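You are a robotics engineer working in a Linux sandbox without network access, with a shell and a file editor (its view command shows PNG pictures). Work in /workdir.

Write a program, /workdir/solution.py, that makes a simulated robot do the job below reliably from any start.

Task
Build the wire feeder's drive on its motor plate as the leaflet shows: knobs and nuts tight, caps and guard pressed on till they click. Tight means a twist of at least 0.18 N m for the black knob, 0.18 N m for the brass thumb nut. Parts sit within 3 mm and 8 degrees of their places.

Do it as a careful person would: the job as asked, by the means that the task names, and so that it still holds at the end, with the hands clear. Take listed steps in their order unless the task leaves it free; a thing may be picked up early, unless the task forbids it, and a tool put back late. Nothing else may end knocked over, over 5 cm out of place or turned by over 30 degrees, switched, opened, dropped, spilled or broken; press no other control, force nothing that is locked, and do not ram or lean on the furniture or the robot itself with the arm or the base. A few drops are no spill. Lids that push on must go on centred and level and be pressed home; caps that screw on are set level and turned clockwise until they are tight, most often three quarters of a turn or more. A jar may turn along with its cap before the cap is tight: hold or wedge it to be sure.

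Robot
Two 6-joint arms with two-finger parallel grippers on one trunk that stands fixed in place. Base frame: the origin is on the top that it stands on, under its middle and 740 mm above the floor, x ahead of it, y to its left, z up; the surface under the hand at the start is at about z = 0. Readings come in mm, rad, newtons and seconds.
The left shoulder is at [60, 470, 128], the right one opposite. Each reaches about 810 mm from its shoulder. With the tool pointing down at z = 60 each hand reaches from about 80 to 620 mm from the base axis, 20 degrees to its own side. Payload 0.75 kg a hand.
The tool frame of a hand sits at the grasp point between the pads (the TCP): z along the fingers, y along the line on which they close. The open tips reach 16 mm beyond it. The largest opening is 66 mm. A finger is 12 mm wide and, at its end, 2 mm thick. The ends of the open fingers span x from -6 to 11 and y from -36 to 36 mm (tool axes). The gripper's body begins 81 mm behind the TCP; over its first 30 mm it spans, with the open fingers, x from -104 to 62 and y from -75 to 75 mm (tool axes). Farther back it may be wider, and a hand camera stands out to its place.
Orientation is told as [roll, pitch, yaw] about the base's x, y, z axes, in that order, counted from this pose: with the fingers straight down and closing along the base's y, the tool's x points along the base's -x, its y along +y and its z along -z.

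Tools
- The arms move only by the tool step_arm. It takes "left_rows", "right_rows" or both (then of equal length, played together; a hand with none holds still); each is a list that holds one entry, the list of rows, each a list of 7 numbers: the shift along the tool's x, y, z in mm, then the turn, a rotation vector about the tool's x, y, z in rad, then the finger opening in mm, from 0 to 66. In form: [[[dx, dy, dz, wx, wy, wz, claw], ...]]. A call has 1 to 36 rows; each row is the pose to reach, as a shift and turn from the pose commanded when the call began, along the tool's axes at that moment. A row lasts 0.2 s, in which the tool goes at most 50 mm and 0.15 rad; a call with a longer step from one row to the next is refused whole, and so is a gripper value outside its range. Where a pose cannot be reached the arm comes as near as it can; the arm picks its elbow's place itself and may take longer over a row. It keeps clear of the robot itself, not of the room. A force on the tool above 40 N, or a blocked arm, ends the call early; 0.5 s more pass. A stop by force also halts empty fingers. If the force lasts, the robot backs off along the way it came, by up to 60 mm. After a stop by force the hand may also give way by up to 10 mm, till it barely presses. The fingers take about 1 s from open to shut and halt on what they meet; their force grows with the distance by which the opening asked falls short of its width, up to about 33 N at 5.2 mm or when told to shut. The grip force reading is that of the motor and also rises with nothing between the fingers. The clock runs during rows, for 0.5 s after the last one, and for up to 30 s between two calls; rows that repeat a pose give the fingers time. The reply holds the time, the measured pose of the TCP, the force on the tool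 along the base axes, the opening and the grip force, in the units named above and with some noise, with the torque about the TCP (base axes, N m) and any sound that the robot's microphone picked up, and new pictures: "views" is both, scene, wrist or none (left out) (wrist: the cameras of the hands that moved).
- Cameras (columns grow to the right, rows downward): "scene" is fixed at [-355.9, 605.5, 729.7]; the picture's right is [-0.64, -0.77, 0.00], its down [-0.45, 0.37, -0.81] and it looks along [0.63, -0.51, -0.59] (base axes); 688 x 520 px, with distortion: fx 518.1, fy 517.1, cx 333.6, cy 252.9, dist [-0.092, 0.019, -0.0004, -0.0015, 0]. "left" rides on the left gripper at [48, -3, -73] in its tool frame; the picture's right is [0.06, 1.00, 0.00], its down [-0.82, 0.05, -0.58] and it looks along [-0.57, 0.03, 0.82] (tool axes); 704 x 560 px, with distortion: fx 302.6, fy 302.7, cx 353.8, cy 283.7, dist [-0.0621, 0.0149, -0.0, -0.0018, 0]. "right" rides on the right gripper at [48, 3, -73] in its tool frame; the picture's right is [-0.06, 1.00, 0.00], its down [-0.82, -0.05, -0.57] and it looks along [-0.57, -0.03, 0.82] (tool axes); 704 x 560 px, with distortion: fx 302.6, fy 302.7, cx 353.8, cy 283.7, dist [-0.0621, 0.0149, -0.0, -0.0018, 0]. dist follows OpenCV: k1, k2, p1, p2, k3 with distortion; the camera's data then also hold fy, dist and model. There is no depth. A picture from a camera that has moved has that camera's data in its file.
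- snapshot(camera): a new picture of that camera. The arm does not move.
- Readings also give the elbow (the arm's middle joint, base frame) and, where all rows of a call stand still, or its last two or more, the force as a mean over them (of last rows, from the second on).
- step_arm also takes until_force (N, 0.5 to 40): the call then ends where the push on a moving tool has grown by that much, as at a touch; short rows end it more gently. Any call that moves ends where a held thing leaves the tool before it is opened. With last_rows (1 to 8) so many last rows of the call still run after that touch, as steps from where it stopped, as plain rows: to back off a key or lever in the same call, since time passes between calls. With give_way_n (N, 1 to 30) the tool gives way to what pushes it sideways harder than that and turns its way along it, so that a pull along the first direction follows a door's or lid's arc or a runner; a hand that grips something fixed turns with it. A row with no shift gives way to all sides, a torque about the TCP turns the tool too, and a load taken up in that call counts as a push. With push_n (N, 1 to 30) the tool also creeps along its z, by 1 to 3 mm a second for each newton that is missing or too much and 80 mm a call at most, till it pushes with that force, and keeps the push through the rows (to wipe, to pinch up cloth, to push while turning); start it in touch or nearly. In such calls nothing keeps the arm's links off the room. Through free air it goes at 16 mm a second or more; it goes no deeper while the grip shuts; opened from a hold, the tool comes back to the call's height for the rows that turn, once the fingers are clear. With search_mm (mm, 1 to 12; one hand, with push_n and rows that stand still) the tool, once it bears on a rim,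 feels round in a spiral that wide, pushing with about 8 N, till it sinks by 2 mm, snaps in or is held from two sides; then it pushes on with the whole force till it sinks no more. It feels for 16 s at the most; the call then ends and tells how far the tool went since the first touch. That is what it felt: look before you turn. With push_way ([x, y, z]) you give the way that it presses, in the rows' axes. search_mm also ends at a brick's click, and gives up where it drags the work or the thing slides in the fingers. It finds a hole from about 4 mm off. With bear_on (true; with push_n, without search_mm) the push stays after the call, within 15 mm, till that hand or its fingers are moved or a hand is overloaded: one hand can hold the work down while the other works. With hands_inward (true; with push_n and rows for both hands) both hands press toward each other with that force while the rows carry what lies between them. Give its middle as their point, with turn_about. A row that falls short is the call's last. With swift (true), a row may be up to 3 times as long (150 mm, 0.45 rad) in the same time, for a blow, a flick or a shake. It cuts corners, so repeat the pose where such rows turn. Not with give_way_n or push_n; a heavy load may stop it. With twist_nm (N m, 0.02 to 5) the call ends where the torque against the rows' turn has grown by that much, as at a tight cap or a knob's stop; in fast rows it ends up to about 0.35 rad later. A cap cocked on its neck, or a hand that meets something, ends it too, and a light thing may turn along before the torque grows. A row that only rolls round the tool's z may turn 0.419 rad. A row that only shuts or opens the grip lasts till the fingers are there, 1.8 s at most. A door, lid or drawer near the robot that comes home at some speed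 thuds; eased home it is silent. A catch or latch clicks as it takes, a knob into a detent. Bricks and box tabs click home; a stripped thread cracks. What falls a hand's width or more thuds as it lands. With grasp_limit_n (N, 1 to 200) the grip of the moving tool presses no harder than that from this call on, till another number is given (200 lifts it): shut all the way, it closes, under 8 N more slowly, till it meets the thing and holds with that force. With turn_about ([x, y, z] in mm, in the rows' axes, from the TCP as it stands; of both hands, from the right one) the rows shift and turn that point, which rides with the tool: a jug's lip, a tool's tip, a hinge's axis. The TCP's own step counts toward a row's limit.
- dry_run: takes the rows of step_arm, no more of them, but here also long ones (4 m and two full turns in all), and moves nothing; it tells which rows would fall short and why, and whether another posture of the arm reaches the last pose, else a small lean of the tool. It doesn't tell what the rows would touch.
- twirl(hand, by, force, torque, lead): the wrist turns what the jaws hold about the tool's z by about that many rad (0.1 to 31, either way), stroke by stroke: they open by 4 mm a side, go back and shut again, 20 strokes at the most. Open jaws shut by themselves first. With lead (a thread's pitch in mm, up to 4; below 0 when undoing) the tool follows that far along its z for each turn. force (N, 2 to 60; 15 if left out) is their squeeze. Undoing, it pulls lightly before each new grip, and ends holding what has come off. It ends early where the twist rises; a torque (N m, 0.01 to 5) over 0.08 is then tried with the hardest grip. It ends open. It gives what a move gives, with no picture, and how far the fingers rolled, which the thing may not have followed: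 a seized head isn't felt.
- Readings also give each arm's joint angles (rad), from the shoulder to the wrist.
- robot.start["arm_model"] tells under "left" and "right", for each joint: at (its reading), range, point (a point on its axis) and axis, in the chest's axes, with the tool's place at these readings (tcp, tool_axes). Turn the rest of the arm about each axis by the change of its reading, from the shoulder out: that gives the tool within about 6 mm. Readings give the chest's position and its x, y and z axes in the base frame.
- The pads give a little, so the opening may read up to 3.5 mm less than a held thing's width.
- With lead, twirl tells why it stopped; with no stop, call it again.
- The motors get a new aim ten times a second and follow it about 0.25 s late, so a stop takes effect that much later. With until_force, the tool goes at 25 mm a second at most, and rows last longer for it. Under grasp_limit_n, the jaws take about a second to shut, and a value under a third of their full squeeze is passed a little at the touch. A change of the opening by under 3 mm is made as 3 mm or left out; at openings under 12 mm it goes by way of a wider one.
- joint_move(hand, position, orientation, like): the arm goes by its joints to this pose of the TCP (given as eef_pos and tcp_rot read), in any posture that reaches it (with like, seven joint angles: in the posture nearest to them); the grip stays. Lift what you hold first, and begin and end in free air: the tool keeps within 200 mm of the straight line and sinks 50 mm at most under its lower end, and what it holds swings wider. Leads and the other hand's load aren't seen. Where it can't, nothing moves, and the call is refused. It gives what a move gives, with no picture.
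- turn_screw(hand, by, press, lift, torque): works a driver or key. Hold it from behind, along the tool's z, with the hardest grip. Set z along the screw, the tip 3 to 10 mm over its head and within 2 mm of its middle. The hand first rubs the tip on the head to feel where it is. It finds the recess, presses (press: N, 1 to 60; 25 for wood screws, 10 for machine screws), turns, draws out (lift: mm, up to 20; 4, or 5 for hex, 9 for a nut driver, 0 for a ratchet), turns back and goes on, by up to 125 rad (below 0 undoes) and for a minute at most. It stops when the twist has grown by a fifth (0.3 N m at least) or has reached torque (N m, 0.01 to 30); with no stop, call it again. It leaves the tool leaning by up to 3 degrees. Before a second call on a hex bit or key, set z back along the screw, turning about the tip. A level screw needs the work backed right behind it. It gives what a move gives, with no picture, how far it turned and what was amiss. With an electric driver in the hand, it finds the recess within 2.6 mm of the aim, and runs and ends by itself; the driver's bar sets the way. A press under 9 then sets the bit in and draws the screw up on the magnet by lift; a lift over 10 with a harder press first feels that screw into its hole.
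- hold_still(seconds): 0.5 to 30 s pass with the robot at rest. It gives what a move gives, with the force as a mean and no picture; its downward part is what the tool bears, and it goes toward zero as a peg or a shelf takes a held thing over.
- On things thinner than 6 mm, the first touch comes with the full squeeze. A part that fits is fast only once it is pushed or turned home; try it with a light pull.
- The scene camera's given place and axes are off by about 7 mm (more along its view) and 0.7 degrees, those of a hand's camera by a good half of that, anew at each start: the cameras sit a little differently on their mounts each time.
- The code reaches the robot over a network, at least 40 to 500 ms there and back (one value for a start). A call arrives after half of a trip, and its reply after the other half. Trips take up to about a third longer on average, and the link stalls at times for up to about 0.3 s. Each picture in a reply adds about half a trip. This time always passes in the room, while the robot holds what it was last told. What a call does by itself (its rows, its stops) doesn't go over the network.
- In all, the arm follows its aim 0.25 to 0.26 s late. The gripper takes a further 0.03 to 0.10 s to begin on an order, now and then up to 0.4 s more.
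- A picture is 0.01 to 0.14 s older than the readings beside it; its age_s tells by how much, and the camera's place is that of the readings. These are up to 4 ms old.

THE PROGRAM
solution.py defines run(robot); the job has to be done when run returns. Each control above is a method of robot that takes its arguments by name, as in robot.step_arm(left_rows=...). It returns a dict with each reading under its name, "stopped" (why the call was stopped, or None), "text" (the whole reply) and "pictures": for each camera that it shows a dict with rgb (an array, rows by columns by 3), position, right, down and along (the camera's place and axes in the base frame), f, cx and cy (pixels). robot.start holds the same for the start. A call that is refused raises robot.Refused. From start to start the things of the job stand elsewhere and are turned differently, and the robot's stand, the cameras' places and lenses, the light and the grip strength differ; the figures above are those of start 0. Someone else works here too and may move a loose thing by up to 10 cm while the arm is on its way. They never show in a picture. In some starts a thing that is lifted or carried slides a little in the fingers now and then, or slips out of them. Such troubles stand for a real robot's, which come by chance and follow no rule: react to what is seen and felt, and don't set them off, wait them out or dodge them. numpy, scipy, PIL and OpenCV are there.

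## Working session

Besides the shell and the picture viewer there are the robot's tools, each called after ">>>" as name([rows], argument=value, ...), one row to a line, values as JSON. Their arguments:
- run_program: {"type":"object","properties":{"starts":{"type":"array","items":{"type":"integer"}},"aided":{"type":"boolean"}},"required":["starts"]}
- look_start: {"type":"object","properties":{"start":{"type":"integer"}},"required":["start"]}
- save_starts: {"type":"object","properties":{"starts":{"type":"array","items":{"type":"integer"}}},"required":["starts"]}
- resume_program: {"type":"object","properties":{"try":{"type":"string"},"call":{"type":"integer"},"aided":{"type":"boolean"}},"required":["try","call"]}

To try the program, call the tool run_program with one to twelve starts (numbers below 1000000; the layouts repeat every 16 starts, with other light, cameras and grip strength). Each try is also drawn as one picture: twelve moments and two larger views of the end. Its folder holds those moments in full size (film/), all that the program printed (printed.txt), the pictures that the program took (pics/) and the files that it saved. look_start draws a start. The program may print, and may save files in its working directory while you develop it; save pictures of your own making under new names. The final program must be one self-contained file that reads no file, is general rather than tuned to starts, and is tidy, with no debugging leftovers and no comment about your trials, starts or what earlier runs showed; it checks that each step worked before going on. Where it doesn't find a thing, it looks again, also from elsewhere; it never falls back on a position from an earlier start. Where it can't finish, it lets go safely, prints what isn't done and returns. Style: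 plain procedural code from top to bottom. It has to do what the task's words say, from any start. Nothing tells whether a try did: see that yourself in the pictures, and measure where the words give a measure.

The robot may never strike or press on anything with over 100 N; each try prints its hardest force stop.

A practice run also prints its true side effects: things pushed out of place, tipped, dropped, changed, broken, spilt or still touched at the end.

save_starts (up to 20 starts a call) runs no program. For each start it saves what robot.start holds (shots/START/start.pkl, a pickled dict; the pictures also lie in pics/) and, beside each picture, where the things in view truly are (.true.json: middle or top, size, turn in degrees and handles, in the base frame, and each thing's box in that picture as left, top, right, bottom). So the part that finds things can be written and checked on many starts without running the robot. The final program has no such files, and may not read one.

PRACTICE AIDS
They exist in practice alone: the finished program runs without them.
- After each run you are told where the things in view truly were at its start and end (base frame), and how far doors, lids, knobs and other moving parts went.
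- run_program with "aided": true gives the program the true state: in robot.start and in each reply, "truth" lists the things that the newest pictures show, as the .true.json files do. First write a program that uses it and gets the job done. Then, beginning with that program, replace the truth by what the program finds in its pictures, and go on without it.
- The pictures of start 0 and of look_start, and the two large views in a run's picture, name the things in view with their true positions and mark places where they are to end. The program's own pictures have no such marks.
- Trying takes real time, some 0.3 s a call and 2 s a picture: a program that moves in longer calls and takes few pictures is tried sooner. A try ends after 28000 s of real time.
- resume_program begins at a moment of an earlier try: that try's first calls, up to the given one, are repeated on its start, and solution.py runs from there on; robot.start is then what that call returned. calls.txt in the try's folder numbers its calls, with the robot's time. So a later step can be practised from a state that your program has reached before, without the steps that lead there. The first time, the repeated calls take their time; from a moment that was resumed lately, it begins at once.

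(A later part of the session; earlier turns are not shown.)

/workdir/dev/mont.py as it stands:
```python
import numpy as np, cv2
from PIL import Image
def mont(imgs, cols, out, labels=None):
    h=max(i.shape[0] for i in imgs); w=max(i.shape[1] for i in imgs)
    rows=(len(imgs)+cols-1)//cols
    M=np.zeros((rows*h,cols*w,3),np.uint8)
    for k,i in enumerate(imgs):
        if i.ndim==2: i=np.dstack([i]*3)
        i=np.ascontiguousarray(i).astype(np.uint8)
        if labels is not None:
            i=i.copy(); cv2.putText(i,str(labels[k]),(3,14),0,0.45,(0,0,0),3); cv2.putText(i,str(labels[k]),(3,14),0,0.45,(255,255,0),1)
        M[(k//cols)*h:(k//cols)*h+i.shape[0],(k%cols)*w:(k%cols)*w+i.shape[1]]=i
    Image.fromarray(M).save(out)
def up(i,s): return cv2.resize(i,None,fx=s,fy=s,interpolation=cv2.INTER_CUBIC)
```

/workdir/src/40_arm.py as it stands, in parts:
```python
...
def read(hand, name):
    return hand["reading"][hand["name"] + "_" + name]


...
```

```bash
cd /workdir && cat src/78_stray.py src/90_main.py
```

```text
# ---------------------------------------------------------------- parts that have fallen or been moved

def add_clues(job, view, kind):
    """Adds a map to the view: up to 1 where it shows this kind's colours and nothing known has them, -1 at other colours."""
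    back, colours = inverse(study(job, view)["camera"]), main_colours(kind)
    parts = [(part["kind"], back @ part["place"]) for part in job["loose"] if surplus(job, part["kind"]) <= 0]
    parts += [(seat["kind"], back @ job["plate"] @ seat["place"]) for seat in job["mounted"]]
    view["blockers"] += [(other["shape"], place, 0.0) for other, place in parts]
    shares = colour_shares(view["tints"], 1.0)
    pale = bool(colours & {"white", "silver"})
    share = np.max([0.7 * pale * shares["dark"], *(shares[colour] for colour in colours)], 0)
    deck = hidden_pixels(view, [(DECK, back @ job["plate"], -1.0)])
    alike = [(other["shape"], place, 3.5) for other, place in parts if pale or colours & main_colours(other)]
    bare = deck & ~hidden_pixels(view, [(other["shape"], place, 3.0) for other, place in parts] + fingers_in(view, 3.0))
    if bare.sum() > 200:
        unlike = np.abs(view["tints"] - np.median(view["tints"][bare], 0)) / (0.45, 0.05, 0.07)
        share = np.where(deck, share * np.clip(2 * unlike.max(2) - 1, 0, 1), share)
    if pale or "dark" in colours:
        alike.append((POSTS, back @ job["plate"], 1.5))
    known = hidden_pixels(view, alike) | ~(view["free"] | deck) | hidden_pixels(view, fingers_in(view, 2.0))
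    view["clues"] = np.where(known, np.minimum(2 * share - 1, 0), 2 * share - 1).astype(np.float32)
    return view


def clue_peaks(job, views, kind, middle=None):
    """The places on the table and over the plate where these views show the most clues, the best first."""
    peaks = []
    for height in (10.0, PLATE_HEIGHT + 10, PLATE_HEIGHT + 22, PLATE_HEIGHT + 34):
        grid = np.stack(np.meshgrid(np.arange(-140, 700, 4.0), np.arange(-660, 660, 4.0), height), -1)[:, :, 0]
        over_plate = (np.abs(carry(inverse(job["plate"]), grid)[..., :2]) < (66, 104)).all(2)
        maps, weights = [], []
        for view in views:
            seen = carry(inverse(view["camera"]), grid)
            spots, distance = pixels(view, seen), np.linalg.norm(seen, axis=2)
            weights.append(in_frame(view, spots) & (seen[..., 2] > 0.45 * distance) & (distance < 480))
            clues = sample(cv2.blur(np.maximum(view["clues"], 0), (3, 3)), spots) * weights[-1]
            maps.append(np.sqrt(cv2.GaussianBlur(clues, (0, 0), 1.5) + 0.003))
        heap = np.sum(np.multiply(maps, weights), 0) / (np.sum(weights, 0) + 0.5)
        heap = cv2.GaussianBlur(heap ** 2, (0, 0), kind["size"] / 24) * (over_plate == (height > PLATE_HEIGHT))
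        if middle is not None:
            heap *= np.exp(-((grid - middle)[..., :2] ** 2).sum(2) / 110.0 ** 2)
        top = (heap == cv2.dilate(heap, np.ones((7, 7)))) & (heap > 0.05)
        peaks += zip(heap[top], grid[top])
    places = []
    for strength, place in sorted(peaks, key=lambda peak: -peak[0]):
        if all(np.linalg.norm(place - other) > 35 for other in places):
            say('  peak', place, strength) if len(places) < 4 else None  # dev
            places.append(place)
    return places


def ways_to_lie(kind):
    """Rotations spread over all the ways in which such a part may lie."""
    count = 90 if kind["keyed"] else 200
    spins = np.arange(0, kind["period"], np.pi / 9) if kind["keyed"] else [0.0]
    return [Rotation.from_euler("ZYZ", (2.4 * number, np.arccos(1 - 2 * number / (count - 1)), spin)).as_matrix()
            for number in range(count) for spin in spins]


def cover_clues(views, kind, place, shifts):
    """After the best of these shifts: the area of the clues under the part's outline, its pose, and the outline's area."""
    covered, area, cell = 0.0, 0.0, kind["size"] ** 0.5 / 3.5
    for view in views:
        back = inverse(view["camera"])
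        middle = carry(back, carry(place, kind["middle"]) + np.vstack([np.zeros(3), shifts]))
        step = cell * view["f"] / middle[0, 2]
        outlines = [pixels(view, carry(back @ place, corners)) / step for corners, colour in kind["solids"]
                    if colour == kind["solids"][0][1]]
        corner = np.vstack(outlines).min(0)
        canvas = np.zeros((np.ptp(np.vstack(outlines), axis=0)[::-1] + 2).astype(int), np.uint8)
        for outline in outlines:
            cv2.fillConvexPoly(canvas, cv2.convexHull(np.round(16 * (outline - corner)).astype(np.int32)), 1, shift=4)
        spots, moves = step * (corner + np.argwhere(canvas)[:, ::-1]), pixels(view, middle)
        spots = np.float32(spots + (moves[1:] - moves[0])[:, None])
        covered += cv2.remap(view["near clues"], spots, None, cv2.INTER_NEAREST).sum(1) * cell ** 2
        area += spots.shape[1] * cell ** 2
    return covered.max(), pose(shifts[covered.argmax()]) @ place, area


def fit_views(views, kind, place):
    """Fits a part's pose to the edges of all these views, each of which may be a little off. Also gives the support."""
    shape, place = join_shapes([(kind["shape"], pose(-kind["middle"]))]), place @ pose(kind["middle"])
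    for play_room, reaches in ((0.15, (6, 4, 3)), (0.08, (4, 3, 2)), (0.015, (3, 2, 1.5))):
        doubt = np.array([2.5, 2.5, 2.5, play_room, play_room, play_room if kind["period"] else 0.001])
        weight, pull, supports = 0.2 * np.diag(1 / doubt ** 2), 0, []
        for view in views:
            guess = inverse(view["camera"]) @ place
            start, _ = shift_shape(view, shape, guess, lattice(2, 2, 2, 1.0), view["blockers"])
            seen, support, told = fit_shape(view, shape, guess, doubt, reaches, view["blockers"], start)
            scale = whitener(told, [1.5, 1.5, 1.5, 0.02, 0.02, 0.02])
            weight, pull = weight + scale.T @ scale, pull + scale.T @ scale @ twist_of(inverse(guess) @ seen)
            supports.append(support)
        step = np.linalg.solve(weight, pull)
        place = place @ pose(step[:3], step[3:])
    return place @ pose(-kind["middle"]), np.mean(sorted(supports)[len(views) // 3:])


def same_lie(kind, place, other):
    change = inverse(place) @ other
    return tilt_of(change) < 0.45 and (not kind["keyed"] or abs(wrap(yaw_of(change), kind["period"])) < 0.45)


def fit_stray(job, views, kind, spot, guesses):
    """A record of the part that lies in any way near this spot, or at one of the guessed poses; None if none shows."""
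    for view in views:
        depth = carry(inverse(view["camera"]), spot)[2] - 12
        view["near clues"] = cv2.GaussianBlur(view["clues"] * ~hidden_pixels(view, view["blockers"], depth), (0, 0), 1.5)
    span = max(9, kind["size"] / 5)
    tries = [cover_clues(views, kind, pose(spot, lie) @ pose(-kind["middle"]), lattice(span, span, span, span / 2))
             for lie in ways_to_lie(kind)]
    starts = []
    for _, place, _ in sorted(tries, key=lambda found: -found[0]):
        if len(starts) < 14 and not any(same_lie(kind, place, other) for other in starts):
            starts.append(place)
    fits = []
    for place in starts:
        best = cover_clues(views, kind, place, lattice(6, 6, 6, 2.0))
        for step in np.vstack([size * sign * np.eye(3) for size in (0.2, 0.1, 0.05) for sign in (1, -1)]):
            turned = best[1] @ pose(kind["middle"], step) @ pose(-kind["middle"])
            best = max(best, cover_clues(views, kind, turned, lattice(1.5, 1.5, 1.5, 1.5)), key=lambda found: found[0])
        fits.append(fit_views(views, kind, best[1]))
    level = max((found for found in tries if tilt_of(found[1]) < 0.01), key=lambda found: found[0])[1]
    level = raised(level, PLATE_HEIGHT * (spot[2] > PLATE_HEIGHT) - level[2, 3])
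    fits += [fit_views(views, kind, place) for place in (cover_clues(views, kind, level, lattice(9, 9, 0, 1.5))[1], *guesses)]
    covers = [cover_clues(views, kind, place, lattice(1, 1, 1, 1.0)) for place, _ in fits]
    area, parts = np.median([cover[2] for cover in covers]), []
    for (place, support), cover in zip(fits, covers):
        if kind in REVERSIBLE and place[2, 2] < 0:
            place = place @ pose((0, 0, kind["height"]), (np.pi, 0, 0))
        body = [(kind["shape"], place)]
        sunk = -min(lowest(body) + 3, clearance(body, obstacles(job), 0.0) + 3, 0)
        parts.append(dict(kind=kind, place=place, colour=cover[0] / area, support=support, clarity=9.0, checked=True,
                          merit=cover[0] / area + support - 0.03 * sunk + 0.08 * (tilt_of(place) < 0.14)))
    parts.sort(key=lambda part: -part["merit"])
    say('  stray', kind['name'], middle_of(parts[0]), [(round(np.degrees(tilt_of(p['place']))), round(p['colour'], 2), round(p['support'], 2), round(p['merit'], 2)) for p in parts[:3]])  # dev
    note('stray', kind['name'], spot, guesses, parts[0]['place'], _plain(job))  # dev
    return parts[0] if parts[0]["merit"] > 0.6 and shows_well(kind, parts[0]["support"] + 0.08) else None


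def clue_views(job, kind, spot, distance):
    """Pictures of this spot from three sides, with their clues."""
    views = []
    for _ in range(3):
        view = view_spot(job, spot, distance, slant=-0.35)
        views += [add_clues(job, view, kind)] if view else []
    return views


def inspect(job, seat, spot):
    """Looks closely round this spot for a part for the seat. Returns its record, or None."""
    kind, home = seat["kind"], job["plate"] @ seat["place"]
    for _ in range(2):
        views = clue_views(job, kind, spot, 150.0 + kind["size"] / 4)
        peaks = clue_peaks(job, views, kind, spot) if views else []
        near_home = np.linalg.norm((spot - home[:3, 3])[:2]) < 40
        if not views or not (peaks or near_home):
            return None
        aim, spot = spot, peaks[0] if peaks else carry(home, kind["middle"])
        if np.linalg.norm(aim - spot) < 45:
            break
    return fit_stray(job, views, kind, spot, [raised(home, height) for height in (0, kind["start"] + 4) if near_home])


def search(job, seat, earlier):
    """Looks for a missing part where it was last, round there, on the plate and all over. Returns its record, or None.

    earlier are the records that former searches gave: a find at the same spot has to be the clearer for each of them.
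    """
    kind, finds = seat["kind"], []

    def spots():
        last = job["last_seen"].get(kind["name"])
        if last is not None:
            over_plate = (np.abs(carry(inverse(job["plate"]), last)[:2]) < (62, 100)).all()
            last = last + (0, 0, 10 + PLATE_HEIGHT * over_plate)
            yield last
            yield from clue_peaks(job, clue_views(job, kind, last, 270.0), kind)[:2]
        yield from clue_peaks(job, clue_views(job, kind, job["plate"][:3, 3], 230.0), kind)[:2]
        for stations in (STATIONS, OTHER_STATIONS):
            yield from clue_peaks(job, [add_clues(job, view, kind) for view in survey(job, stations)], kind)[:3]

    for spot in spots():
        say('search', kind['name'], spot)  # dev
        part = inspect(job, seat, spot)
        if part:
            repeats = sum(np.linalg.norm(middle_of(part) - middle_of(other)) < 20 for other in earlier)
            finds.append((part["merit"] - 0.15 * repeats, part))
            if finds[-1][0] > 0.65:
                break
    if not finds:
        return None
    _, part = max(finds, key=lambda find: find[0])
    job["loose"] = [other for other in job["loose"] if surplus(job, other["kind"]) <= 0 or not same_spot(part, other)]
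    return part


def plan_rescue(job, part):
    """The (hand, pinch, tool pose) that takes a fallen part, or None.

    On the table it is taken from as near its top as can be; among the things on the plate, from above.
    """
    kind, place = part["kind"], part["place"]
    body, options = (kind["shape"], place), []
    for pinch in kind["pinches"]:
        for yaw in np.radians(np.arange(0, 360, 6)):
            askew = skew(pinch, place, yaw)
            for pitch in np.arange(-0.9, 0.91, 0.075) if askew < 0.45 else ():
                tool = upright(*carry(place, pinch["grip"]), yaw, pitch) @ pose((-2, 0, -12))
                lift = max(0, 2 - lowest(hand_bodies(tool, pinch["width"])[1:]))
                angle = np.arccos(np.clip(-tool[:3, 2] @ place[:3, 2], -1, 1))
                slant = 0.5 * angle + 5 * abs(pitch) if on_plate(place) else angle + 5 * max(angle - 0.8, 0)
                options.append((slant + 6 * askew + 0.6 * lift + 3 * misses_near(job, tool), pinch, raised(tool, lift)))
    things, best = obstacles(job) + [body], (-np.inf, None)
    for cost, pinch, tool in sorted(options, key=lambda option: option[0]):
        if 0.5 - cost < best[0]:
            break
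        for hand in job["hands"].values():
            ratings = [rate(hand, drawn_back(tool, way), pinch["width"] + 10, things, 4.5) for way in (0, 20)]
            if None not in ratings and min(ratings) - cost > best[0] and ease(hand, clear_of(kind, place, tool, 30)) > 0:
                if clearance(hand_bodies(tool, pinch["width"] + 4), things, 0.0) > -1:
                    best = min(ratings) - cost, (hand, pinch, tool)
    say('rescue', kind['name'], best[0], best[1] and (best[1][0]['name'], best[1][1]['grip'], best[1][1]['width'], round(tilt_of(best[1][2] @ DOWN), 2)))  # dev
    return best[1]


def rescue(job, part, ways):
    """Takes a fallen part and sets it on the table as nearly upright as the hand can."""
    kind, place, plan = part["kind"], part["place"], plan_rescue(job, part)
    job["last_seen"][kind["name"]] = middle_of(part) * (1, 1, 0)
    if plan is None:
        return
    hand, pinch, tool = plan
    job["loose"].append(part)
    clear_way(job, hand)
    hand["claw"] = opening = widest_opening(pinch["width"], tool, obstacles(job))
    there = travel(job, hand, clear_of(kind, place, tool, 30))
    strike(job, part)
    if there and close_on(job, hand, kind, pinch, place, tool):
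        put_down(job, hand, ways)
    else:
        job["missed"].append(tool)
        set_claw(hand, opening)
        back_off(hand, 40)


# ---------------------------------------------------------------- the job

def prepare(job):
    """Finds the plate, learns the arms' flaws from it and takes stock of the table. True if that worked."""
    hands = list(job["hands"].values())
    for hand in hands:
        note_sighting(job, view_of(hand, hand["reading"]["pictures"][hand["name"]]))
    calibrate(job)
    for hand in hands:
        stow(hand)
    for hand in hands[::-1]:
        if find_plate(job, hand):
            break
        stow(hand)
    else:
        return False
    for hand in (hand, *(other for other in hands if other is not hand)):
        learnt = learn_arm(job, hand) or learn_arm(job, hand)
        stow(hand)
        if not learnt:
            return False
    views = list(survey(job, STATIONS))
    job["leaflet"] = spot_leaflet(views)
    for view in views:
        take_stock(job, view)
    say(twist_of(job['plate']), [surplus(job, k) for k in KINDS])  # dev
    clear_doubts(job, KINDS)
    say([surplus(job, k) for k in KINDS])  # dev
    return True


def look_at_seat(job, seat):
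    """The pose on the plate of the part at this seat as a fresh picture shows it, or None."""
    view = view_spot(job, carry(job["plate"] @ seat["place"], (0, 0, seat["kind"]["height"])), 135.0)
    return examine(job, view, seat) if view else None


def note_mounted(job, seat, place):
    if seat["kind"] is ARM or seat["kind"] is KNOB:
        seat["place"] = flat(*seat["place"][:3, 3], yaw_of(place))
    job["mounted"].append(seat)


def follow_arm(job, seat):
    """Moves the seat of a pressure roll or cap to where its arm's pin stands."""
    arm = next(part for part in job["mounted"] if part["kind"] is ARM and part["side"] == seat["side"])
    seat["place"] = flat(*carry(arm["place"], (ARM_LENGTH, 0, 0))[:2], seat["place"][2, 3])


def fetch(job, seat, ways):
    """Takes a part for this seat and returns the hand and the pose on the plate to bring it to.

    Returns None if it missed, or if the part first had to be set down within better reach.
    """
    kind = seat["kind"]
    parts = sorted((part for part in job["loose"] if part["kind"] is kind), key=lambda part: -part["merit"])
    parts = sorted(parts[:len(parts) - surplus(job, kind)], key=lambda part: -seat["side"] * part["place"][1, 3])
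    parts = [part for part in parts if on_plate(part["place"])] or parts
    for part in parts:
        plan = plan_direct(job, part, ways)
        if plan:
            _, hand, grasp, place = plan
            say('direct', hand['name'], plan[0], max(w[0] for w in ways))  # dev
            return (hand, place) if pick(job, hand, part, grasp) else None
    hand, grasp = plan_pick(job, parts[0])
    say('shift', hand and hand['name'])  # dev
    if hand is None:
        strike(job, parts[0])
        rescue(job, parts[0], ways)
    elif pick(job, hand, parts[0], grasp):
        place = put_down(job, hand, ways)
        if place is not None and tilt_of(place) < 0.14:
            job["loose"].append(dict(kind=kind, place=flat(*place[:2, 3], 0, yaw_of(place)), merit=1.0, clarity=0.0))
    return None


def install(job, seat, ways, hand, place):
    """Puts the held part in its seat and makes it fast. True once that was felt or heard, and seen."""
    kind = seat["kind"]
    hand["heard"] = ""
    tool = insert(job, hand, place)
    if tool is None or not holding(hand):
        say('not inserted')  # dev
        put_down(job, hand, ways)
        return False
    fast = fasten(job, hand, kind, tool)
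    job["last_seen"][kind["name"]] = tool[:3, 3] * (1, 1, 0)
    place = examine(job, look(hand), seat)
    for _ in range(2):
        place = place if at_home(seat, place) else look_at_seat(job, seat)
    say('mounted?', kind['name'], fast, at_home(seat, place))  # dev
    if fast and at_home(seat, place):
        note_mounted(job, seat, place)
    return fast and at_home(seat, place)


def mount(job, seat):
    """Tries till a part sits in this seat as it should. False if it can't be found or won't go in."""
    kind, finds = seat["kind"], []
    if kind in (PRESSURE_ROLL, CAP):
        follow_arm(job, seat)
    for _ in range(24):
        ways = ways_to_seat(job, seat)
        if not ways or any(hand["held"] for hand in job["hands"].values()):
            return False
        clear_doubts(job, (kind,))
        if surplus(job, kind) >= 0:
            fetched = fetch(job, seat, ways)
            if fetched and install(job, seat, ways, *fetched):
                return True
            continue
        part, job["mishap"] = search(job, seat, finds), True
        if part is None:
            return False
        finds.append(part)
        offset = inverse(job["plate"] @ seat["place"]) @ part["place"]
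        in_seat = np.linalg.norm(offset[:2, 3]) < 6 and tilt_of(offset) < 0.3
        place = look_at_seat(job, seat) if in_seat and kind not in THREADED + PRESSED else None
        if at_home(seat, place):
            note_mounted(job, seat, place)
            return True
        if in_seat or on_table(part["place"]):
            job["loose"].append(part)
        else:
            rescue(job, part, ways)
    return False


def still_home(job, seat):
    """Whether two pictures from different sides show the part in its seat."""
    votes = 0
    for _ in range(6):
        votes += at_home(seat, look_at_seat(job, seat))
        if votes == 2:
            return True
    return False


def check_guides(job):
    """Makes sure that the guides, which nothing holds down, are still in their pockets, and puts them back if not."""
    for seat in [seat for seat in job["mounted"] if seat["kind"] in GUIDES]:
        if not still_home(job, seat):
            job["mounted"] = [other for other in job["mounted"] if other is not seat]
            job["last_seen"][seat["kind"]["name"]] = carry(job["plate"], seat["place"][:3, 3]) * (1, 1, 0)
            mount(job, seat)


def build(job, seats):
    """Follows the leaflet as far as that works."""
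    dump(job)  # dev
    for seat in seats:
        if any(seat is other for other in job['mounted']): continue  # dev
        job["mishap"] = False
        if not mount(job, seat):
            return
        if job["mishap"] or seat is seats[-1]:
            check_guides(job)
        dump(job)  # dev


def finish(job):
    """Sets down whatever is still held and takes the hands clear."""
    for hand in job["hands"].values():
        put_down(job, hand, [])
        if holding(hand):
            touch_down(hand, raised(tool_now(hand), -lowest(hand_bodies(tool_now(hand), OPEN, hand["held"]))), 5.0)
            let_go(job, hand, hand["held"]["width"])
        park(job, hand)


def new_job(robot):
    last_seen = {}
    return dict(hands={name: new_hand(robot, name, last_seen) for name in ("left", "right")}, last_seen=last_seen,
                sightings=[], plate=np.eye(4), leaflet=None, loose=[], mounted=[], viewpoints=[], missed=[], mishap=False)


def run(robot):
    job, seats = new_job(robot), sum(leaflet_steps(), [])
    seats[:len(job['mounted'])] = job['mounted']  # dev
    try:
        if prepare(job):
            build(job, seats)
    except robot.Refused as refusal:
        print("A move was refused:", refusal)
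    finish(job)
    undone = [seat["kind"]["name"] for seat in seats if not any(seat is other for other in job["mounted"])]
    print("Not done: " + ", ".join(undone) if undone else "The drive is built.")
```

```bash
cd /workdir; ls runs | tail -14; ls runs/032_start65 | head -20; cat dev/f.sh dev/g.sh
```

```text
031_start61
031_start62
032_start64
032_start65
032_start67
032_start68
032_start70
032_start71
032_start73
032_start74
032_start75
032_start77
032_start78
032_start79
calls.txt
film
film.png
log.pkl
pics
printed.txt
said.txt
solution.py
#!/bin/bash
# f.sh RUN [first] [last]: short log; V=1 keeps the fine lines
awk -F'[][]' -v a=${2:-0} -v b=${3:-99999} '$2>=a && $2<=b' /workdir/runs/$1*/said.txt | grep -v "  plate \[" | grep -v "roll -5" | grep -v "): touch$" | grep -v "since the first touch" | grep -v "stops so far" | grep -v "  peak" | { if [ -z "$V" ]; then grep -v "] *width" | grep -Ev "^\[[0-9]+\] +(held|offset|roll|lined|down|examine|at grip|slid\?.*[0-9] *$|TRUTH)"; else cat; fi; } | sed -E 's/  +/ /g; s/\[ /[/g; s/STOPPED step_arm stopped in row [0-9]+/STOP/; s/[()]//g; s/(\.[0-9])[0-9]/\1/g' | cut -c1-${W:-110}
#!/bin/bash
# g.sh RUN [first] [last]: only the unusual lines
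/workdir/dev/f.sh "$@" | grep -Ev "direct|True True|\] pick |shift (left|right)|put_down|torque grew|heard: snap|\] press|felt|jumped|look_at"
```

```bash
cd /workdir && cat src/[0-9]*.py | grep -v '# dev$' > /tmp/final.py && cat > /tmp/lint.py <<'EOF'
import ast, sys, re, builtins
src = open('/tmp/final.py').read()
tree = ast.parse(src)
defs = {}
for node in tree.body:
    if isinstance(node, ast.FunctionDef):
        defs.setdefault(node.name, []).append(node.lineno)
    elif isinstance(node, ast.Assign):
        for t in node.targets:
            for n in ast.walk(t):
                if isinstance(n, ast.Name): defs.setdefault(n.id, []).append(node.lineno)
    elif isinstance(node, (ast.Import, ast.ImportFrom)):
        for a in node.names: defs.setdefault(a.asname or a.name, []).append(node.lineno)
loads = {}
for n in ast.walk(tree):
    if isinstance(n, ast.Name) and isinstance(n.ctx, ast.Load): loads[n.id] = loads.get(n.id, 0) + 1
print('unused globals', [d for d in defs if d not in loads])
print('double', [d for d in defs if len(defs[d]) > 1])
for f in ast.walk(tree):
    if isinstance(f, ast.FunctionDef):
        st = {n.id for n in ast.walk(f) if isinstance(n, ast.Name) and isinstance(n.ctx, ast.Store)} | {a.arg for a in ast.walk(f) if isinstance(a, ast.arg)}
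        ld = {n.id for n in ast.walk(f) if isinstance(n, ast.Name) and isinstance(n.ctx, ast.Load)}
        un = [s for s in st - ld if s != '_']
        if un: print('unused local', f.name, un)
        sh = [s for s in st if s in defs or s in dir(builtins) and s != '_']
        if sh: print('   shadows', f.name, sh)
for f in tree.body:
    if isinstance(f, ast.FunctionDef):
        st = {n.id for n in ast.walk(f) if isinstance(n, ast.Name) and isinstance(n.ctx, ast.Store)} | {a.arg for a in ast.walk(f) if isinstance(a, ast.arg)} | {g.name for g in ast.walk(f) if isinstance(g, ast.FunctionDef)} | {g.name for g in ast.walk(f) if isinstance(g, ast.ExceptHandler)}
        ld = {n.id for n in ast.walk(f) if isinstance(n, ast.Name) and isinstance(n.ctx, ast.Load)}
        und = [x for x in ld if x not in st and x not in defs and x not in dir(builtins)]
        if und: print('UNDEFINED', f.name, und)
print('long', [(i + 1, len(l)) for i, l in enumerate(src.split('\n')) if len(l) > 125])
print(len(src.split('\n')))
EOF
python3 /tmp/lint.py
```

```text
unused globals ['run']
double []
   shadows roll_kind ['bore']
   shadows nearest_edges ['pick']
   shadows upright ['roll']
   shadows aiming ['seat']
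   shadows plate_poses ['roll']
   shadows grasp_on ['roll']
   shadows surplus ['seat']
   shadows pick_options ['roll']
   shadows seat_options ['seat']
   shadows examine ['seat']
   shadows at_home ['seat']
unused local press_with_tips ['job']
   shadows ways_to_seat ['seat']
   shadows plan_pick ['pick']
   shadows add_clues ['seat']
unused local clue_peaks ['strength']
   shadows inspect ['seat']
   shadows search ['seat']
   shadows look_at_seat ['seat']
   shadows note_mounted ['seat']
   shadows follow_arm ['seat']
   shadows fetch ['seat']
   shadows install ['seat']
   shadows mount ['seat']
   shadows still_home ['seat']
   shadows check_guides ['seat']
   shadows build ['seat']
   shadows run ['seat']
long [(93, 144), (221, 130), (293, 127), (337, 127), (673, 126), (723, 129), (800, 129), (1667, 127), (1671, 131), (2017, 126)]
2312
```

View /workdir/runs/032_start65/film.png

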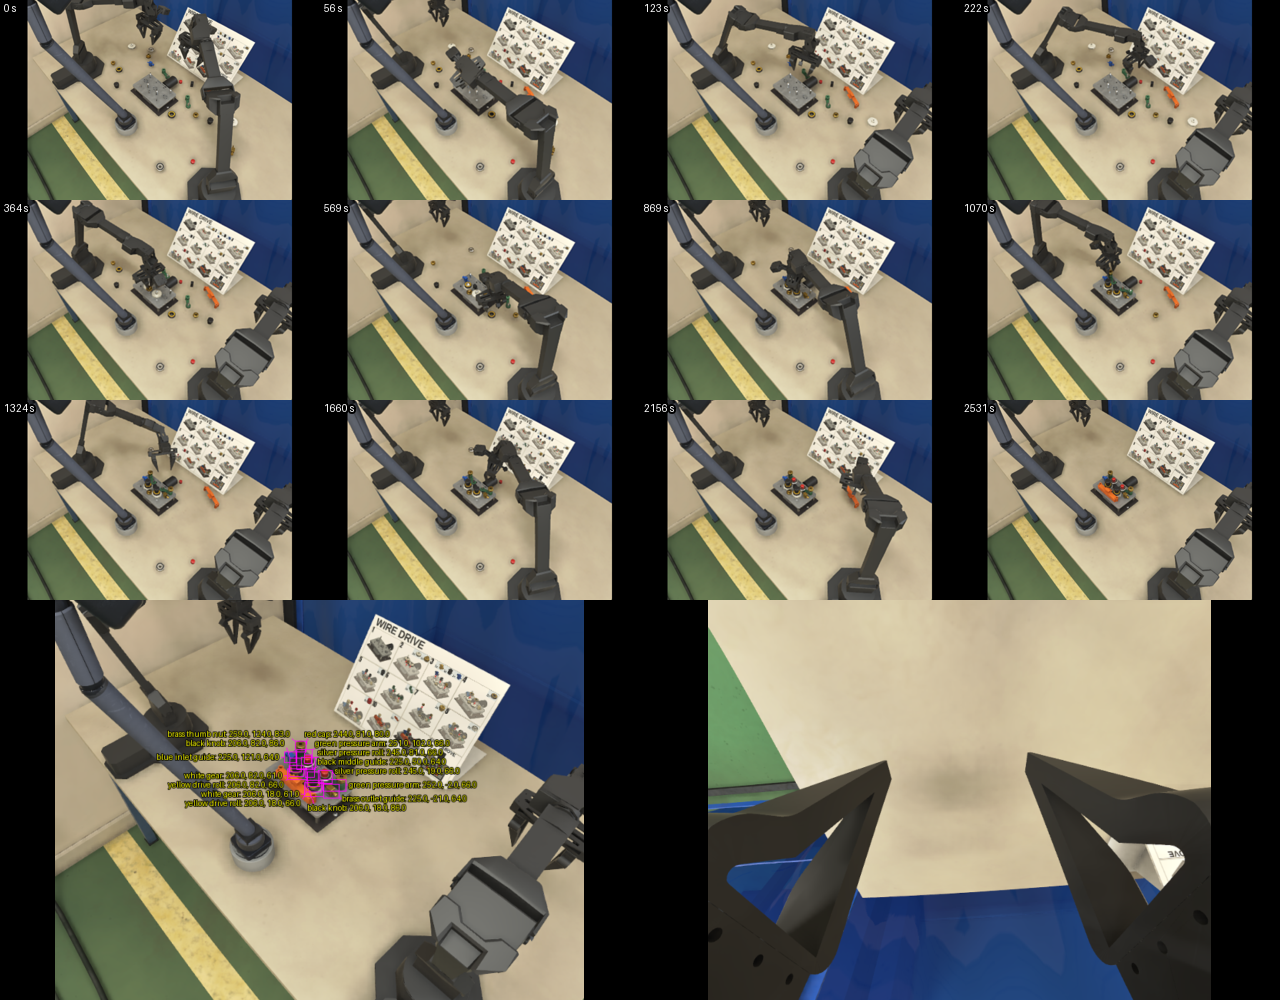

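```bash
cd /workdir && dev/g.sh 032_start65 | head -120
```

```text
[61] [216.6 51.7 50. 0. 0. 0.0] [0, 0, 0, 3, 0, 0, 0, 0, 0, 0, 0, 0]
[77] [0, 0, 0, 1, 0, 0, 0, 0, 0, 0, 0, 0]
[91] relax [206.5 81.1 79.5] [-0.2, 0.4, 0.3] [-0.0, 0.0, -0.0] [0. 0. 0.]
[109] relax [206.6 19.6 80.9] [-0.7, -2.3, -0.9] [0.1, 0.0, 0.0] [0. 0. 0.]
[127] relax [186.4 50.2 79.0] [-0.2, 0.5, -0.9] [-0.0, 0.0, -0.0] [0. 0. 0.]
[145] relax [224.5 54.4 78.6] [-0.2, -0.5, 5.4] [-0.1, 0.0, -0.0] [-0.5 -0.3 -7.1]
[147] relax [224.6 54.5 78.6] [-0.4, -1.7, 0.5] [0.0, -0.0, -0.0] [0. 0. 0.]
[165] relax [224.2 120.2 81.0] [-0.1, 0.6, 1.5] [0.0, 0.0, 0.0] [0. 0. 0.]
[182] relax [225.6 -16.1 80.0] [-0.5, -1.2, -0.7] [0.0, -0.0, 0.0] [0. 0. 0.]
[202] relax [205.5 82.3 77.7] [-0.1, 0.2, 0.2] [-0.0, 0.0, 0.0] [0. 0. 0.]
[221] relax [206.3 20.5 77.8] [-0.6, -2.3, -1.3] [0.0, -0.0, 0.0] [0. 0. 0.]
[243] relax [204.4 85.1 110.8] [-2.5, 6.4, 7.0] [0.0, -0.0, 0.0] [-1.0 -0.4 -5.2 ]
[245] relax [204.4 85.2 110.8] [-0.2, 0.3, -0.8] [0.0, -0.1, 0.0] [0. 0. 0.]
[272] relax [206.1 83.5 103.7] [-0.3, 0.7, 5.5] [-0.1, 0.1, 0.2] [0.1 -1.1 -4.5]
[274] relax [206.2 83.6 103.7] [0.5, -0.8, 0.3] [0.1, -0.0, 0.0] [-0.1 0.1 -0. ]
[291] relax [206.5 18.4 112.0] [-2.7, -8.6, 6.9] [-0.0, 0.1, 0.0] [-2.7 -1.0 -7.7]
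[293] relax [206.5 18.4 112.0] [0.3, 1.3, 0.0] [-0.0, 0.1, -0.0] [0. -0.0 -0. ]
[331] relax [206.4 19.9 101.9] [0.0, -0.5, 4.2] [-0.1, 0.0, 0.2] [0.0 -0.1 -3.8]
[333] relax [206.4 19.9 101.9] [-0.3, -0.9, -4.2] [0.1, -0.0, 0.0] [0.1 0.1 3.8]
[335] relax [206.4 20.0 102.0] [-0.9, -2.3, 0.8] [0.1, -0.2, 0.0] [0. -0.0 -0. ]
[355] relax [258.5 125.4 75.4] [-0.1, 0.2, -0.5] [0.0, -0.0, -0.0] [0. 0. 0.]
[374] relax [260.2 -21.3 79.3] [-0.5, -1.4, -0.9] [0.0, -0.0, 0.0] [0. 0. 0.]
[392] relax [258.3 125.1 107.9] [-1.4, 2.6, 6.1] [-0.0, 0.1, -0.0] [-0.1 -0. -4.0]
[394] relax [258.3 125.1 107.9] [0.5, 0.2, 1.6] [0.0, -0.0, -0.0] [-0.0 0.2 -0. ]
[396] relax [257.0 127.0 106.5] [-2.1, 4.0, 6.7] [0.1, 0.0, 0.0] [-0.1 -0.0 -4.1]
[398] relax [257.0 127.1 106.6] [0.4, -1.0, -1.9] [0.0, 0.0, 0.0] [0. 0. 0.]
[425] relax [259.9 125.4 98.4] [-0.4, 1.3, 3.3] [0.0, -0.0, 0.2] [-0.5 0.5 -1.3]
[427] relax [259.8 125.5 98.3] [0.0, 0.2, 7.6] [0.0, 0.0, 0.0] [-1.5 -1.2 -7.0]
[429] relax [259.9 125.5 98.4] [0.8, -1.5, -5.5] [0.0, -0.0, 0.1] [0.2 0.1 3.4]
[431] relax [259.8 125.5 98.4] [1.2, -0.8, 0.1] [-0.0, 0.0, -0.0] [0. 0. 0.]
[450] relax [259.7 -21.0 107. ] [-0.3, -1.1, 6.6] [-0.0, -0.0, 0.0] [0.4 0.2 -8.1]
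[452] relax [259.7 -21.0 106.9] [0.6, 1.7, 3.4] [-0.1, 0.1, -0.0] [0.2 0.1 -2.7]
[454] relax [259.7 -21.0 106.9] [0.1, 1.4, 1.6] [-0.1, 0.1, 0.0] [0.0 -0.1 -0. ]
[477] relax [259.6 -21.7 98.2] [-0.3, -1.5, 8.2] [-0.1, -0.0, 0.3] [-0.2 -1.6 -10.5]
[479] relax [259.6 -21.7 98.1] [-1.8, -2.7, -3.7] [0.0, 0.0, 0.1] [0.3 1.5 4.6 ]
[481] relax [259.7 -21.8 98.2] [-0.1, -0.8, -0.1] [0.0, -0.1, -0.0] [0.0 -0.0 -0. ]
[491] search silver pressure roll [324. 76. 10.]
[499] stray silver pressure roll [333.4 59.0 -0.5] [45, 0.2, 0.6, 0.4, 71, 0.2, 0.3, 0.4, 45, 0.2, 0.5, 0.4]
[499] search silver pressure roll [-12. -80. 10.]
[516] stray silver pressure roll [49.2 5.2 16.1] [76, 0.2, 0.5, 0.6, 76, 0.2, 0.5, 0.6, 76, 0.2, 0.5, 0.6]
[516] rescue silver pressure roll -4.3 'left', [0., 0., 6.], 36.6, 0.6
[521] above [0. 0. 0.] False
[523] TEXT ["left hand out of reach, approached as far as the arm can: row 2 row 2: the arm would meet the rob
[525] TEXT ["left hand out of reach, approached as far as the arm can: row 1 row 1: the arm would meet the rob
[526] TEXT ["left hand out of reach, approached as far as the arm can: row 1 row 1: the arm would meet the rob
[527] TEXT ["left hand out of reach, approached as far as the arm can: row 1 row 1: the arm would meet the rob
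[529] TEXT ["left hand out of reach, approached as far as the arm can: row 1 row 1: the arm would meet the rob
[530] TEXT ["left hand out of reach, approached as far as the arm can: row 1 row 1: the arm would meet the rob
[531] TEXT ["left hand out of reach, approached as far as the arm can: row 1 row 1: the arm would meet the rob
[533] TEXT ["left hand out of reach, approached as far as the arm can: row 1 row 1: the arm would meet the rob
[534] TEXT ["left hand out of reach, approached as far as the arm can: row 1 row 1: the arm would meet the rob
[535] TEXT ["left hand out of reach, approached as far as the arm can: row 1 row 1: the arm would meet the rob
[537] TEXT ["left hand out of reach, approached as far as the arm can: row 1 row 1: the arm would meet the rob
[538] TEXT ["left hand out of reach, approached as far as the arm can: row 1 row 1: the arm would meet the rob
[539] TEXT ["left hand out of reach, approached as far as the arm can: row 1 row 1: the arm would meet the rob
[541] search silver pressure roll [49.2 5.2 10. ]
[547] stray silver pressure roll [35.2 41.9 13.7] [53, 0.1, 0.3, 0.3, 84, 0.1, 0.2, 0.3, 66, 0.1, 0.1, 0.3]
[555] search silver pressure roll [48. 36. 10.]
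[564] stray silver pressure roll [39.2 26.6 11.0] [78, 0.1, 0.3, 0.3, 48, 0.1, 0.3, 0.3, 75, 0.1, 0.3, 0.3]
[564] search silver pressure roll [176. 160. 10.]
[578] search silver pressure roll [-116. -28. 10.]
[578] no way [-113.3 -65.5 75.4] -17.3
[578] no way [-132.4 -61.8 75.4] -30.2
[578] no way [-147.1 -49.0 75.4] -35.3
[578] no way [-140.3 -25.3 81.3] -35.7
[578] no way [-113.3 -65.5 75.4] -17.3
[578] no way [-132.4 -61.8 75.4] -30.2
[578] no way [-147.1 -49.0 75.4] -35.3
[578] no way [-140.3 -25.3 81.3] -35.7
[578] no way [-113.3 -65.5 75.4] -17.3
[578] no way [-132.4 -61.8 75.4] -30.2
[578] no way [-147.1 -49.0 75.4] -35.3
[578] no way [-140.3 -25.3 81.3] -35.7
[578] search silver pressure roll [276. 32. 60.]
[596] stray silver pressure roll [323.3 66.0 14.9 ] [62, 0.1, 0.4, 0.4, 62, 0.1, 0.4, 0.4, 66, 0.2, 0.4, 0.4]
[614] search silver pressure roll [440. 328. 10.]
[622] stray silver pressure roll [442.5 333.2 6.2] [0, 0.4, 0.8, 1.3, 18, 0.5, 0.6, 1.0, 18, 0.5, 0.6, 1.0]
[636] relax [242.1 83.0 81.3] [-0.2, 0.4, -0.8] [-0.0, -0.0, -0.0] [0. 0. 0.]
[671] relax [244.0 21.2 81.2] [0.0, -0.4, 8.5] [-0.2, 0.1, 0.0] [-0. -1.9 -12.7]
[673] relax [244.1 21.3 81.3] [-1.2, -3.6, -2.1] [0.0, -0.0, 0.0] [0. 0.6 2.1]
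[675] relax [244.0 21.0 81.3] [-0.6, -1.3, -1.3] [0.0, -0.0, -0.0] [0. 0. 0.]
[677] relax [244.1 21.1 81.6] [-0.3, -0.9, -1.2] [0.0, -0.0, 0.0] [0. 0. 0.]
[693] relax [244.7 82.8 93.2] [-1.2, 0.8, 6.0] [-0.0, 0.0, 0.0] [-0.2 -1.0 -5.2]
[695] relax [244.7 82.8 93.3] [-0.2, 0.5, 2.2] [0.1, 0.0, -0.0] [0. 0. 0.]
[698] relax [246.1 82.1 89.0] [-5.2, 11.6, 21.6] [0.2, 0.1, -0.0] [0.8 0.5 -22.4]
[700] relax [246.2 82.2 89.1] [0.3, -1.5, -0.3] [-0.0, -0.0, -0.0] [0. 0. 0.]
[701] relax [246.2 82.2 89.1] [0.3, -1.2, -0.0] [-0.0, -0.0, -0.0] [0. 0. 0.]
[716] relax [102.3 -79.2 20.8] [0.1, -0.5, -0.0] [0.0, -0.0, -0.0] [0. 0. 0.]
[733] relax [246.3 21.5 89.0] [-3.2, -10.0, 22.2] [-0.2, 0.1, 0.0] [-1.2 -0.5 -37.4]
[735] relax [246.4 21.5 88.8] [0.7, 3.6, -1.1] [-0.0, 0.0, -0.0] [0.5 0.6 -0.0]
[736] relax [246.4 21.5 88.8] [1.2, 3.6, -1.7] [-0.1, 0.0, -0.0] [0.0 -0.0 0.2]
[746] STOP right hand: the held thing left the tool
[746] TEXT ['heard: thud']
[746] not inserted
[746] LOST orange gear guard [422.1 -156.5 180.0]
[746] search orange gear guard [422.1 -156.5 10. ]
[753] stray orange gear guard [423.8 -153.3 19.1] [18, 0.4, 0.3, 0.8, 26, 0.4, 0.4, 0.8, 80, 0.3, 0.4, 0.8]
[753] rescue orange gear guard -1.6 'right', [-6.0, 0. , 31. ], 26.8, 0.3
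[756] above [0. 0. 0.] False
[762] slid? [-2.8, 0.6, 0.8, 0.3, -19.9, -1.1] 0.4 SLID
[767] relax [85.3 -64. 43.0] [0.3, 1.7, 1.9] [0.3, -0.0, -0.0] [1.4 0.8 -1.4]
[769] relax [84.0 -64.7 43.8 ] [-0.1, 0.2, -0.9] [-0.0, -0.0, 0.0] [0. 0. 0.]
[771] search orange gear guard [78.2 -58. 10. ]
[778] stray orange gear guard [74.4 -65.9 14.4] [91, 0.5, 0.7, 1.2, 95, 0.5, 0.6, 0.8, 77, 0.4, 0.4, 0.8]
[778] rescue orange gear guard -3.9 'right', [-6.0, 0. , 31. ], 26.8, 0.9
[782] above [1.8 0.6 -1.3] True
[791] relax [116.1 -81.6 39.0] [0.3, 0.9, 1.9] [0.2, 0.1, 0.0] [1.0 -0.4 -0.4]
[793] search orange gear guard [120.3 -78.2 10. ]
[803] stray orange gear guard [119.2 -76.9 17.9] [1, 0.5, 0.6, 1.3, 1, 0.5, 0.6, 1.3, 85, 0.5, 0.5, 0.9]
[821] relax [175.5 53.6 92.3] [-2.6, -11.7, 23.6] [-0.3, 0.1, 0.0] [-0.4 -0.8 -41.0]
[823] relax [175.8 53.4 92.1] [1.1, 4.5, -3.6] [-0.1, 0.1, 0.0] [0.3 0.1 3.8 ]
[825] relax [175.7 53.5 92.1] [-0.5, -1.8, -2.7] [-0.0, 0.0, 0.0] [0.4 0.1 2.7]
[827] relax [175.7 53.4 92.1] [-0.1, -0.8, -2.1] [0.0, 0.0, 0.0] [0.0 0.0 1.0]
[828] relax [175.7 53.4 92.1] [-0.3, -1.2, -1.9] [0.1, 0.0, 0.0] [0.0 0.0 0.5]
```

```bash
cd /workdir && for s in 64 65 68 79; do echo == $s; W=200 dev/f.sh 032_start$s | grep -v relax | grep -E "silver|\[[0-9]+\] \[" | cut -c1-220 | head -14; done; cat dev/core.py; cat dev/t3.py
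```

```text
== 64
[60] [271.4 102.1 50. 0. 0. -0.0] [0, 0, 0, 0, 0, 0, 0, 0, 0, 0, 0, 0]
[60] [0, 0, 0, 0, 0, 0, 0, 0, 0, 0, 0, 0]
[526] look_at right [281. -212.1 7.9] ['silver pressure roll', [284.0, -212.0], 0.8]
[534] search silver pressure roll [172. 236. 10.]
[541] stray silver pressure roll [168.3 236.8 5.6] [0, 0.4, 0.7, 1.2, 9, 0.4, 0.5, 1.0, 21, 0.4, 0.5, 0.8]
[543] pick silver pressure roll left [168.3 236.8 5.6] [[168.5, 236.3, 5.5], 0.7]
[557] mounted? silver pressure roll True True
[573] pick silver pressure roll right [284.4 -211.6 6.7] [[284.7, -211.7, 6.4], 0.8]
[587] pick silver pressure roll left [122.3 1.7 6. ] [[120.6, 3.6, 6.9], 0.6]
[604] mounted? silver pressure roll True True
== 65
[61] [216.6 51.7 50. 0. 0. 0.0] [0, 0, 0, 3, 0, 0, 0, 0, 0, 0, 0, 0]
[64] look_at left [439.2 332.1 5.6] ['silver pressure roll', [443.0, 333.0], 0.7, 'brass pinion', [393.0, 299.0], 0.6]
[77] [0, 0, 0, 1, 0, 0, 0, 0, 0, 0, 0, 0]
[491] search silver pressure roll [324. 76. 10.]
[499] stray silver pressure roll [333.4 59.0 -0.5] [45, 0.2, 0.6, 0.4, 71, 0.2, 0.3, 0.4, 45, 0.2, 0.5, 0.4]
[499] search silver pressure roll [-12. -80. 10.]
[516] stray silver pressure roll [49.2 5.2 16.1] [76, 0.2, 0.5, 0.6, 76, 0.2, 0.5, 0.6, 76, 0.2, 0.5, 0.6]
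[516] rescue silver pressure roll -4.3 'left', [0., 0., 6.], 36.6, 0.6
[541] search silver pressure roll [49.2 5.2 10. ]
[547] stray silver pressure roll [35.2 41.9 13.7] [53, 0.1, 0.3, 0.3, 84, 0.1, 0.2, 0.3, 66, 0.1, 0.1, 0.3]
[555] search silver pressure roll [48. 36. 10.]
[564] stray silver pressure roll [39.2 26.6 11.0] [78, 0.1, 0.3, 0.3, 48, 0.1, 0.3, 0.3, 75, 0.1, 0.3, 0.3]
[564] search silver pressure roll [176. 160. 10.]
[578] search silver pressure roll [-116. -28. 10.]
== 68
[60] [266.7 -1.1 50. 0. 0. -0.0] [0, 0, 0, 0, 0, -1, 0, -1, 1, 0, 0, 0]
[75] look_at left [383.8 361.7 5.4] ['silver pressure roll', [386.0, 364.0], 0.7]
[75] [0, 0, 0, 0, 0, 0, 0, 0, 0, -1, 0, 0]
[589] look_at right [439.9 -401.3 6.8] ['silver pressure roll', [440.0, -401.0], 0.4]
[592] pick silver pressure roll left [386.0 363.9 6.1] [[386.1, 363.9 , 6.1], 0.7]
[607] mounted? silver pressure roll True True
[610] pick silver pressure roll right [439.8 -401.3 5.9 ] []
[610] search silver pressure roll [439.8 -401.3 10. ]
[617] stray silver pressure roll [439.5 -401.8 6.8] [0, 0.3, 0.7, 1.2, 24, 0.3, 0.4, 0.7, 23, 0.3, 0.4, 0.7]
[619] pick silver pressure roll right [439.5 -401.8 6.8] []
[619] search silver pressure roll [439.5 -401.8 10. ]
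[627] stray silver pressure roll [439.2 -401.8 7.1 ] [0, 0.1, 0.7, 0.9, 23, 0.0, 0.6, 0.5, 30, 0.1, 0.4, 0.4]
[629] pick silver pressure roll right [439.2 -401.8 7.1 ] [[439.8 , -401.9, 6.2 ], 0.4]
[646] mounted? silver pressure roll True True
== 79
[63] [214.3 -105.6 50. 0. 0. -0.0] [0, 0, 0, 0, 0, 0, 0, 0, 0, -1, 0, 0]
[66] look_at left [391.3 54.5 5.4] ['silver pressure roll', [392.0, 55.0], 0.6]
[79] [0, 0, 0, 0, 0, 0, 0, 0, 0, -1, 0, 0]
[505] search silver pressure roll [-140. -8. 10.]
[506] search silver pressure roll [328. -88. 10.]
[514] stray silver pressure roll [311.8 -92.3 13.4] [90, 0.2, 0.3, 0.4, 89, 0.2, 0.3, 0.4, 90, 0.2, 0.3, 0.3]
[532] search silver pressure roll [180. -460. 10.]
[540] stray silver pressure roll [175.6 -461.4 6.1] [1, 0.1, 0.8, 1.0, 24, 0.2, 0.5, 0.7, 32, 0.2, 0.5, 0.6]
[543] pick silver pressure roll left [391.4 57.3 5.8] [[391.6, 54.9, 6.0], 0.6]
[557] pick silver pressure roll right [200.1 58.5 6. ] [[199.1, 59.2, 7.7], 0.7]
[571] mounted? silver pressure roll True True
[589] pick silver pressure roll right [175.6 -461.4 6.1] [[176.0, -461.8, 5.3], 0.4]
[604] search silver pressure roll [300.8 -359.3 10. ]
[611] stray silver pressure roll [297.0 -361.1 5.5 ] [0, 0.6, 0.7, 1.5, 3, 0.6, 0.7, 1.4, 4, 0.6, 0.7, 1.4]
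import glob, pickle, sys, time, json, types
def note(*a, **k): pass
def _plain(job): return None
def say(*a): print(*[np.round(x, 2) if isinstance(x, (float, np.ndarray, np.floating)) else x for x in a])
for _f in sorted(glob.glob('/workdir/src/[0-9]*.py')):
    exec(compile(open(_f).read(), _f, 'exec'))
from mont import mont, up
np.set_printoptions(suppress=True, precision=2, linewidth=170, legacy="1.25")
DEG=np.array([1,1,1,57.3,57.3,57.3])
def draw(view, items, box=None, s=3, blockers=(), pad=12):
    """items: list of (shape, place)"""
    E=[seen_edges(view,sh,pl,blockers) for sh,pl in items]
    U=[pixels(view,carry(pl,e[0])) for (sh,pl),e in zip(items,E)]
    if box is None:
        a=np.vstack(U) if U else []; box=np.r_[a.min(0)-pad,a.max(0)+pad].astype(int) if len(a) else (0,0,704,560)
    x0,y0,x1,y1=max(box[0],0),max(box[1],0),box[2],box[3]
    if s>50: s=s/max(x1-x0,y1-y0)
    im=up(np.ascontiguousarray(np.clip(view['rgb'][y0:y1,x0:x1]*view.get('gain',1),0,255).astype(np.uint8)),s)
    for u,e in zip(U,E):
        for (x,y),w in zip(u,e[2]):
            cv2.circle(im,(int(round((x-x0+0.5)*s-0.5)),int(round((y-y0+0.5)*s-0.5))),1 if s>2.5 else 0,(255,0,255) if w>0.9 else (0,255,255),-1)
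    return im
def load(run):
    d=glob.glob(f'/workdir/runs/*{run}*')[-1] if not run.startswith('/') else run
    LOG,NOTES=pickle.load(open(d+'/log.pkl','rb'))
    return LOG,NOTES
def full(r):
    r=dict(r)
    if r.get('pictures'): r['pictures']={h:{k:(cv2.imdecode(v,1) if k=='rgb' else v) for k,v in p.items()} for h,p in r['pictures'].items()}
    return r
def hands_of(LOG,flaws=None):
    rb=types.SimpleNamespace(start=full(LOG[0][2])); H={h:new_hand(rb,h,{}) for h in ('left','right')}
    for h in flaws or (): H[h]['flaws']=flaws[h]
    return H
def view_at(LOG,i,H):
    r=full(LOG[i][2]); h=[k for k in r['pictures'] if k!='scene'][0]; H[h]['reading']=r
    return view_of(H[h],r['pictures'][h])
def offset_of(N): return ([a[1] for n,a,k in N if a[0]=='offset'] or [0])[0]
def pic(LOG,N,call):
    r=full(LOG[call-offset_of(N)][2]); p=list(r['pictures'].values())[0]['rgb']
    return np.clip(p*(165/max(np.percentile(p[:230],70),10)),0,255).astype(np.uint8)
def job_at(LOG,N,call):
    off=offset_of(N); S=[a[1] for n,a,k in N if a[0]=='state' and n-1+off<=call]; st=S[-1]
    by={k['name']:k for k in KINDS}
    return job_from(st,LOG[call-off][2])
def job_from(st,reading):
    by={k['name']:k for k in KINDS}; H={}
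    for n,h in st['hands'].items():
        side=1 if n=='left' else -1
        H[n]=dict(h,name=n,side=side,reading=reading,backed=np.zeros(6),heard='',last_seen={},shoulder=np.array([60.0,470.0*side,128.0]),held=None)
    part=lambda p: dict(p,kind=by[p['kind']])
    return dict(hands=H,last_seen={},sightings=[], viewpoints=[], missed=[],plate=st['plate'],leaflet=st['leaflet'],loose=[part(p) for p in st['loose']],mounted=[part(p) for p in st['mounted']])
def jv(LOG,N,call):
    job=job_at(LOG,N,call); return job,view_at(LOG,call-offset_of(N),job['hands'])
from core import *
from multiprocessing import Pool
def one(run):
    LOG,N=load(run); n0=[n for n,a,k in N if a[0]=='state'][0]
    L=open(f'/workdir/runs/{run}/said.txt').read().split('\n')
    line=[l for l in L if l.count('[')==3 and '50.' in l][0]; c0=int(line[1:line.index(']')])
    job=job_at(LOG,N,n0); ref=job['loose']; job['loose']=[]
    cs=[c for c in range(1,c0+1) if LOG[c][2].get('pictures')][-8:]
    for c in cs:
        for h in job['hands'].values(): h['reading']=LOG[c][2]
        take_stock(job,view_at(LOG,c,job['hands']))
    odd=[(p['kind']['name'],middle_of(p)[:2].round().tolist(),round(p['merit'],2)) for p in job['loose'] if not any(o['kind'] is p['kind'] and same_spot(p,o) for o in ref)]
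    return run,line[line.rindex('['):],[surplus(job,k) for k in KINDS],odd
runs=sorted(d.split('/')[-1] for d in glob.glob('/workdir/runs/031_*')+glob.glob('/workdir/runs/029_*'))
with Pool(4) as p:
    for r in p.imap(one,runs): print(r[0][-10:],r[1].replace(' ',''),str(r[2]).replace(' ',''),r[3])
```

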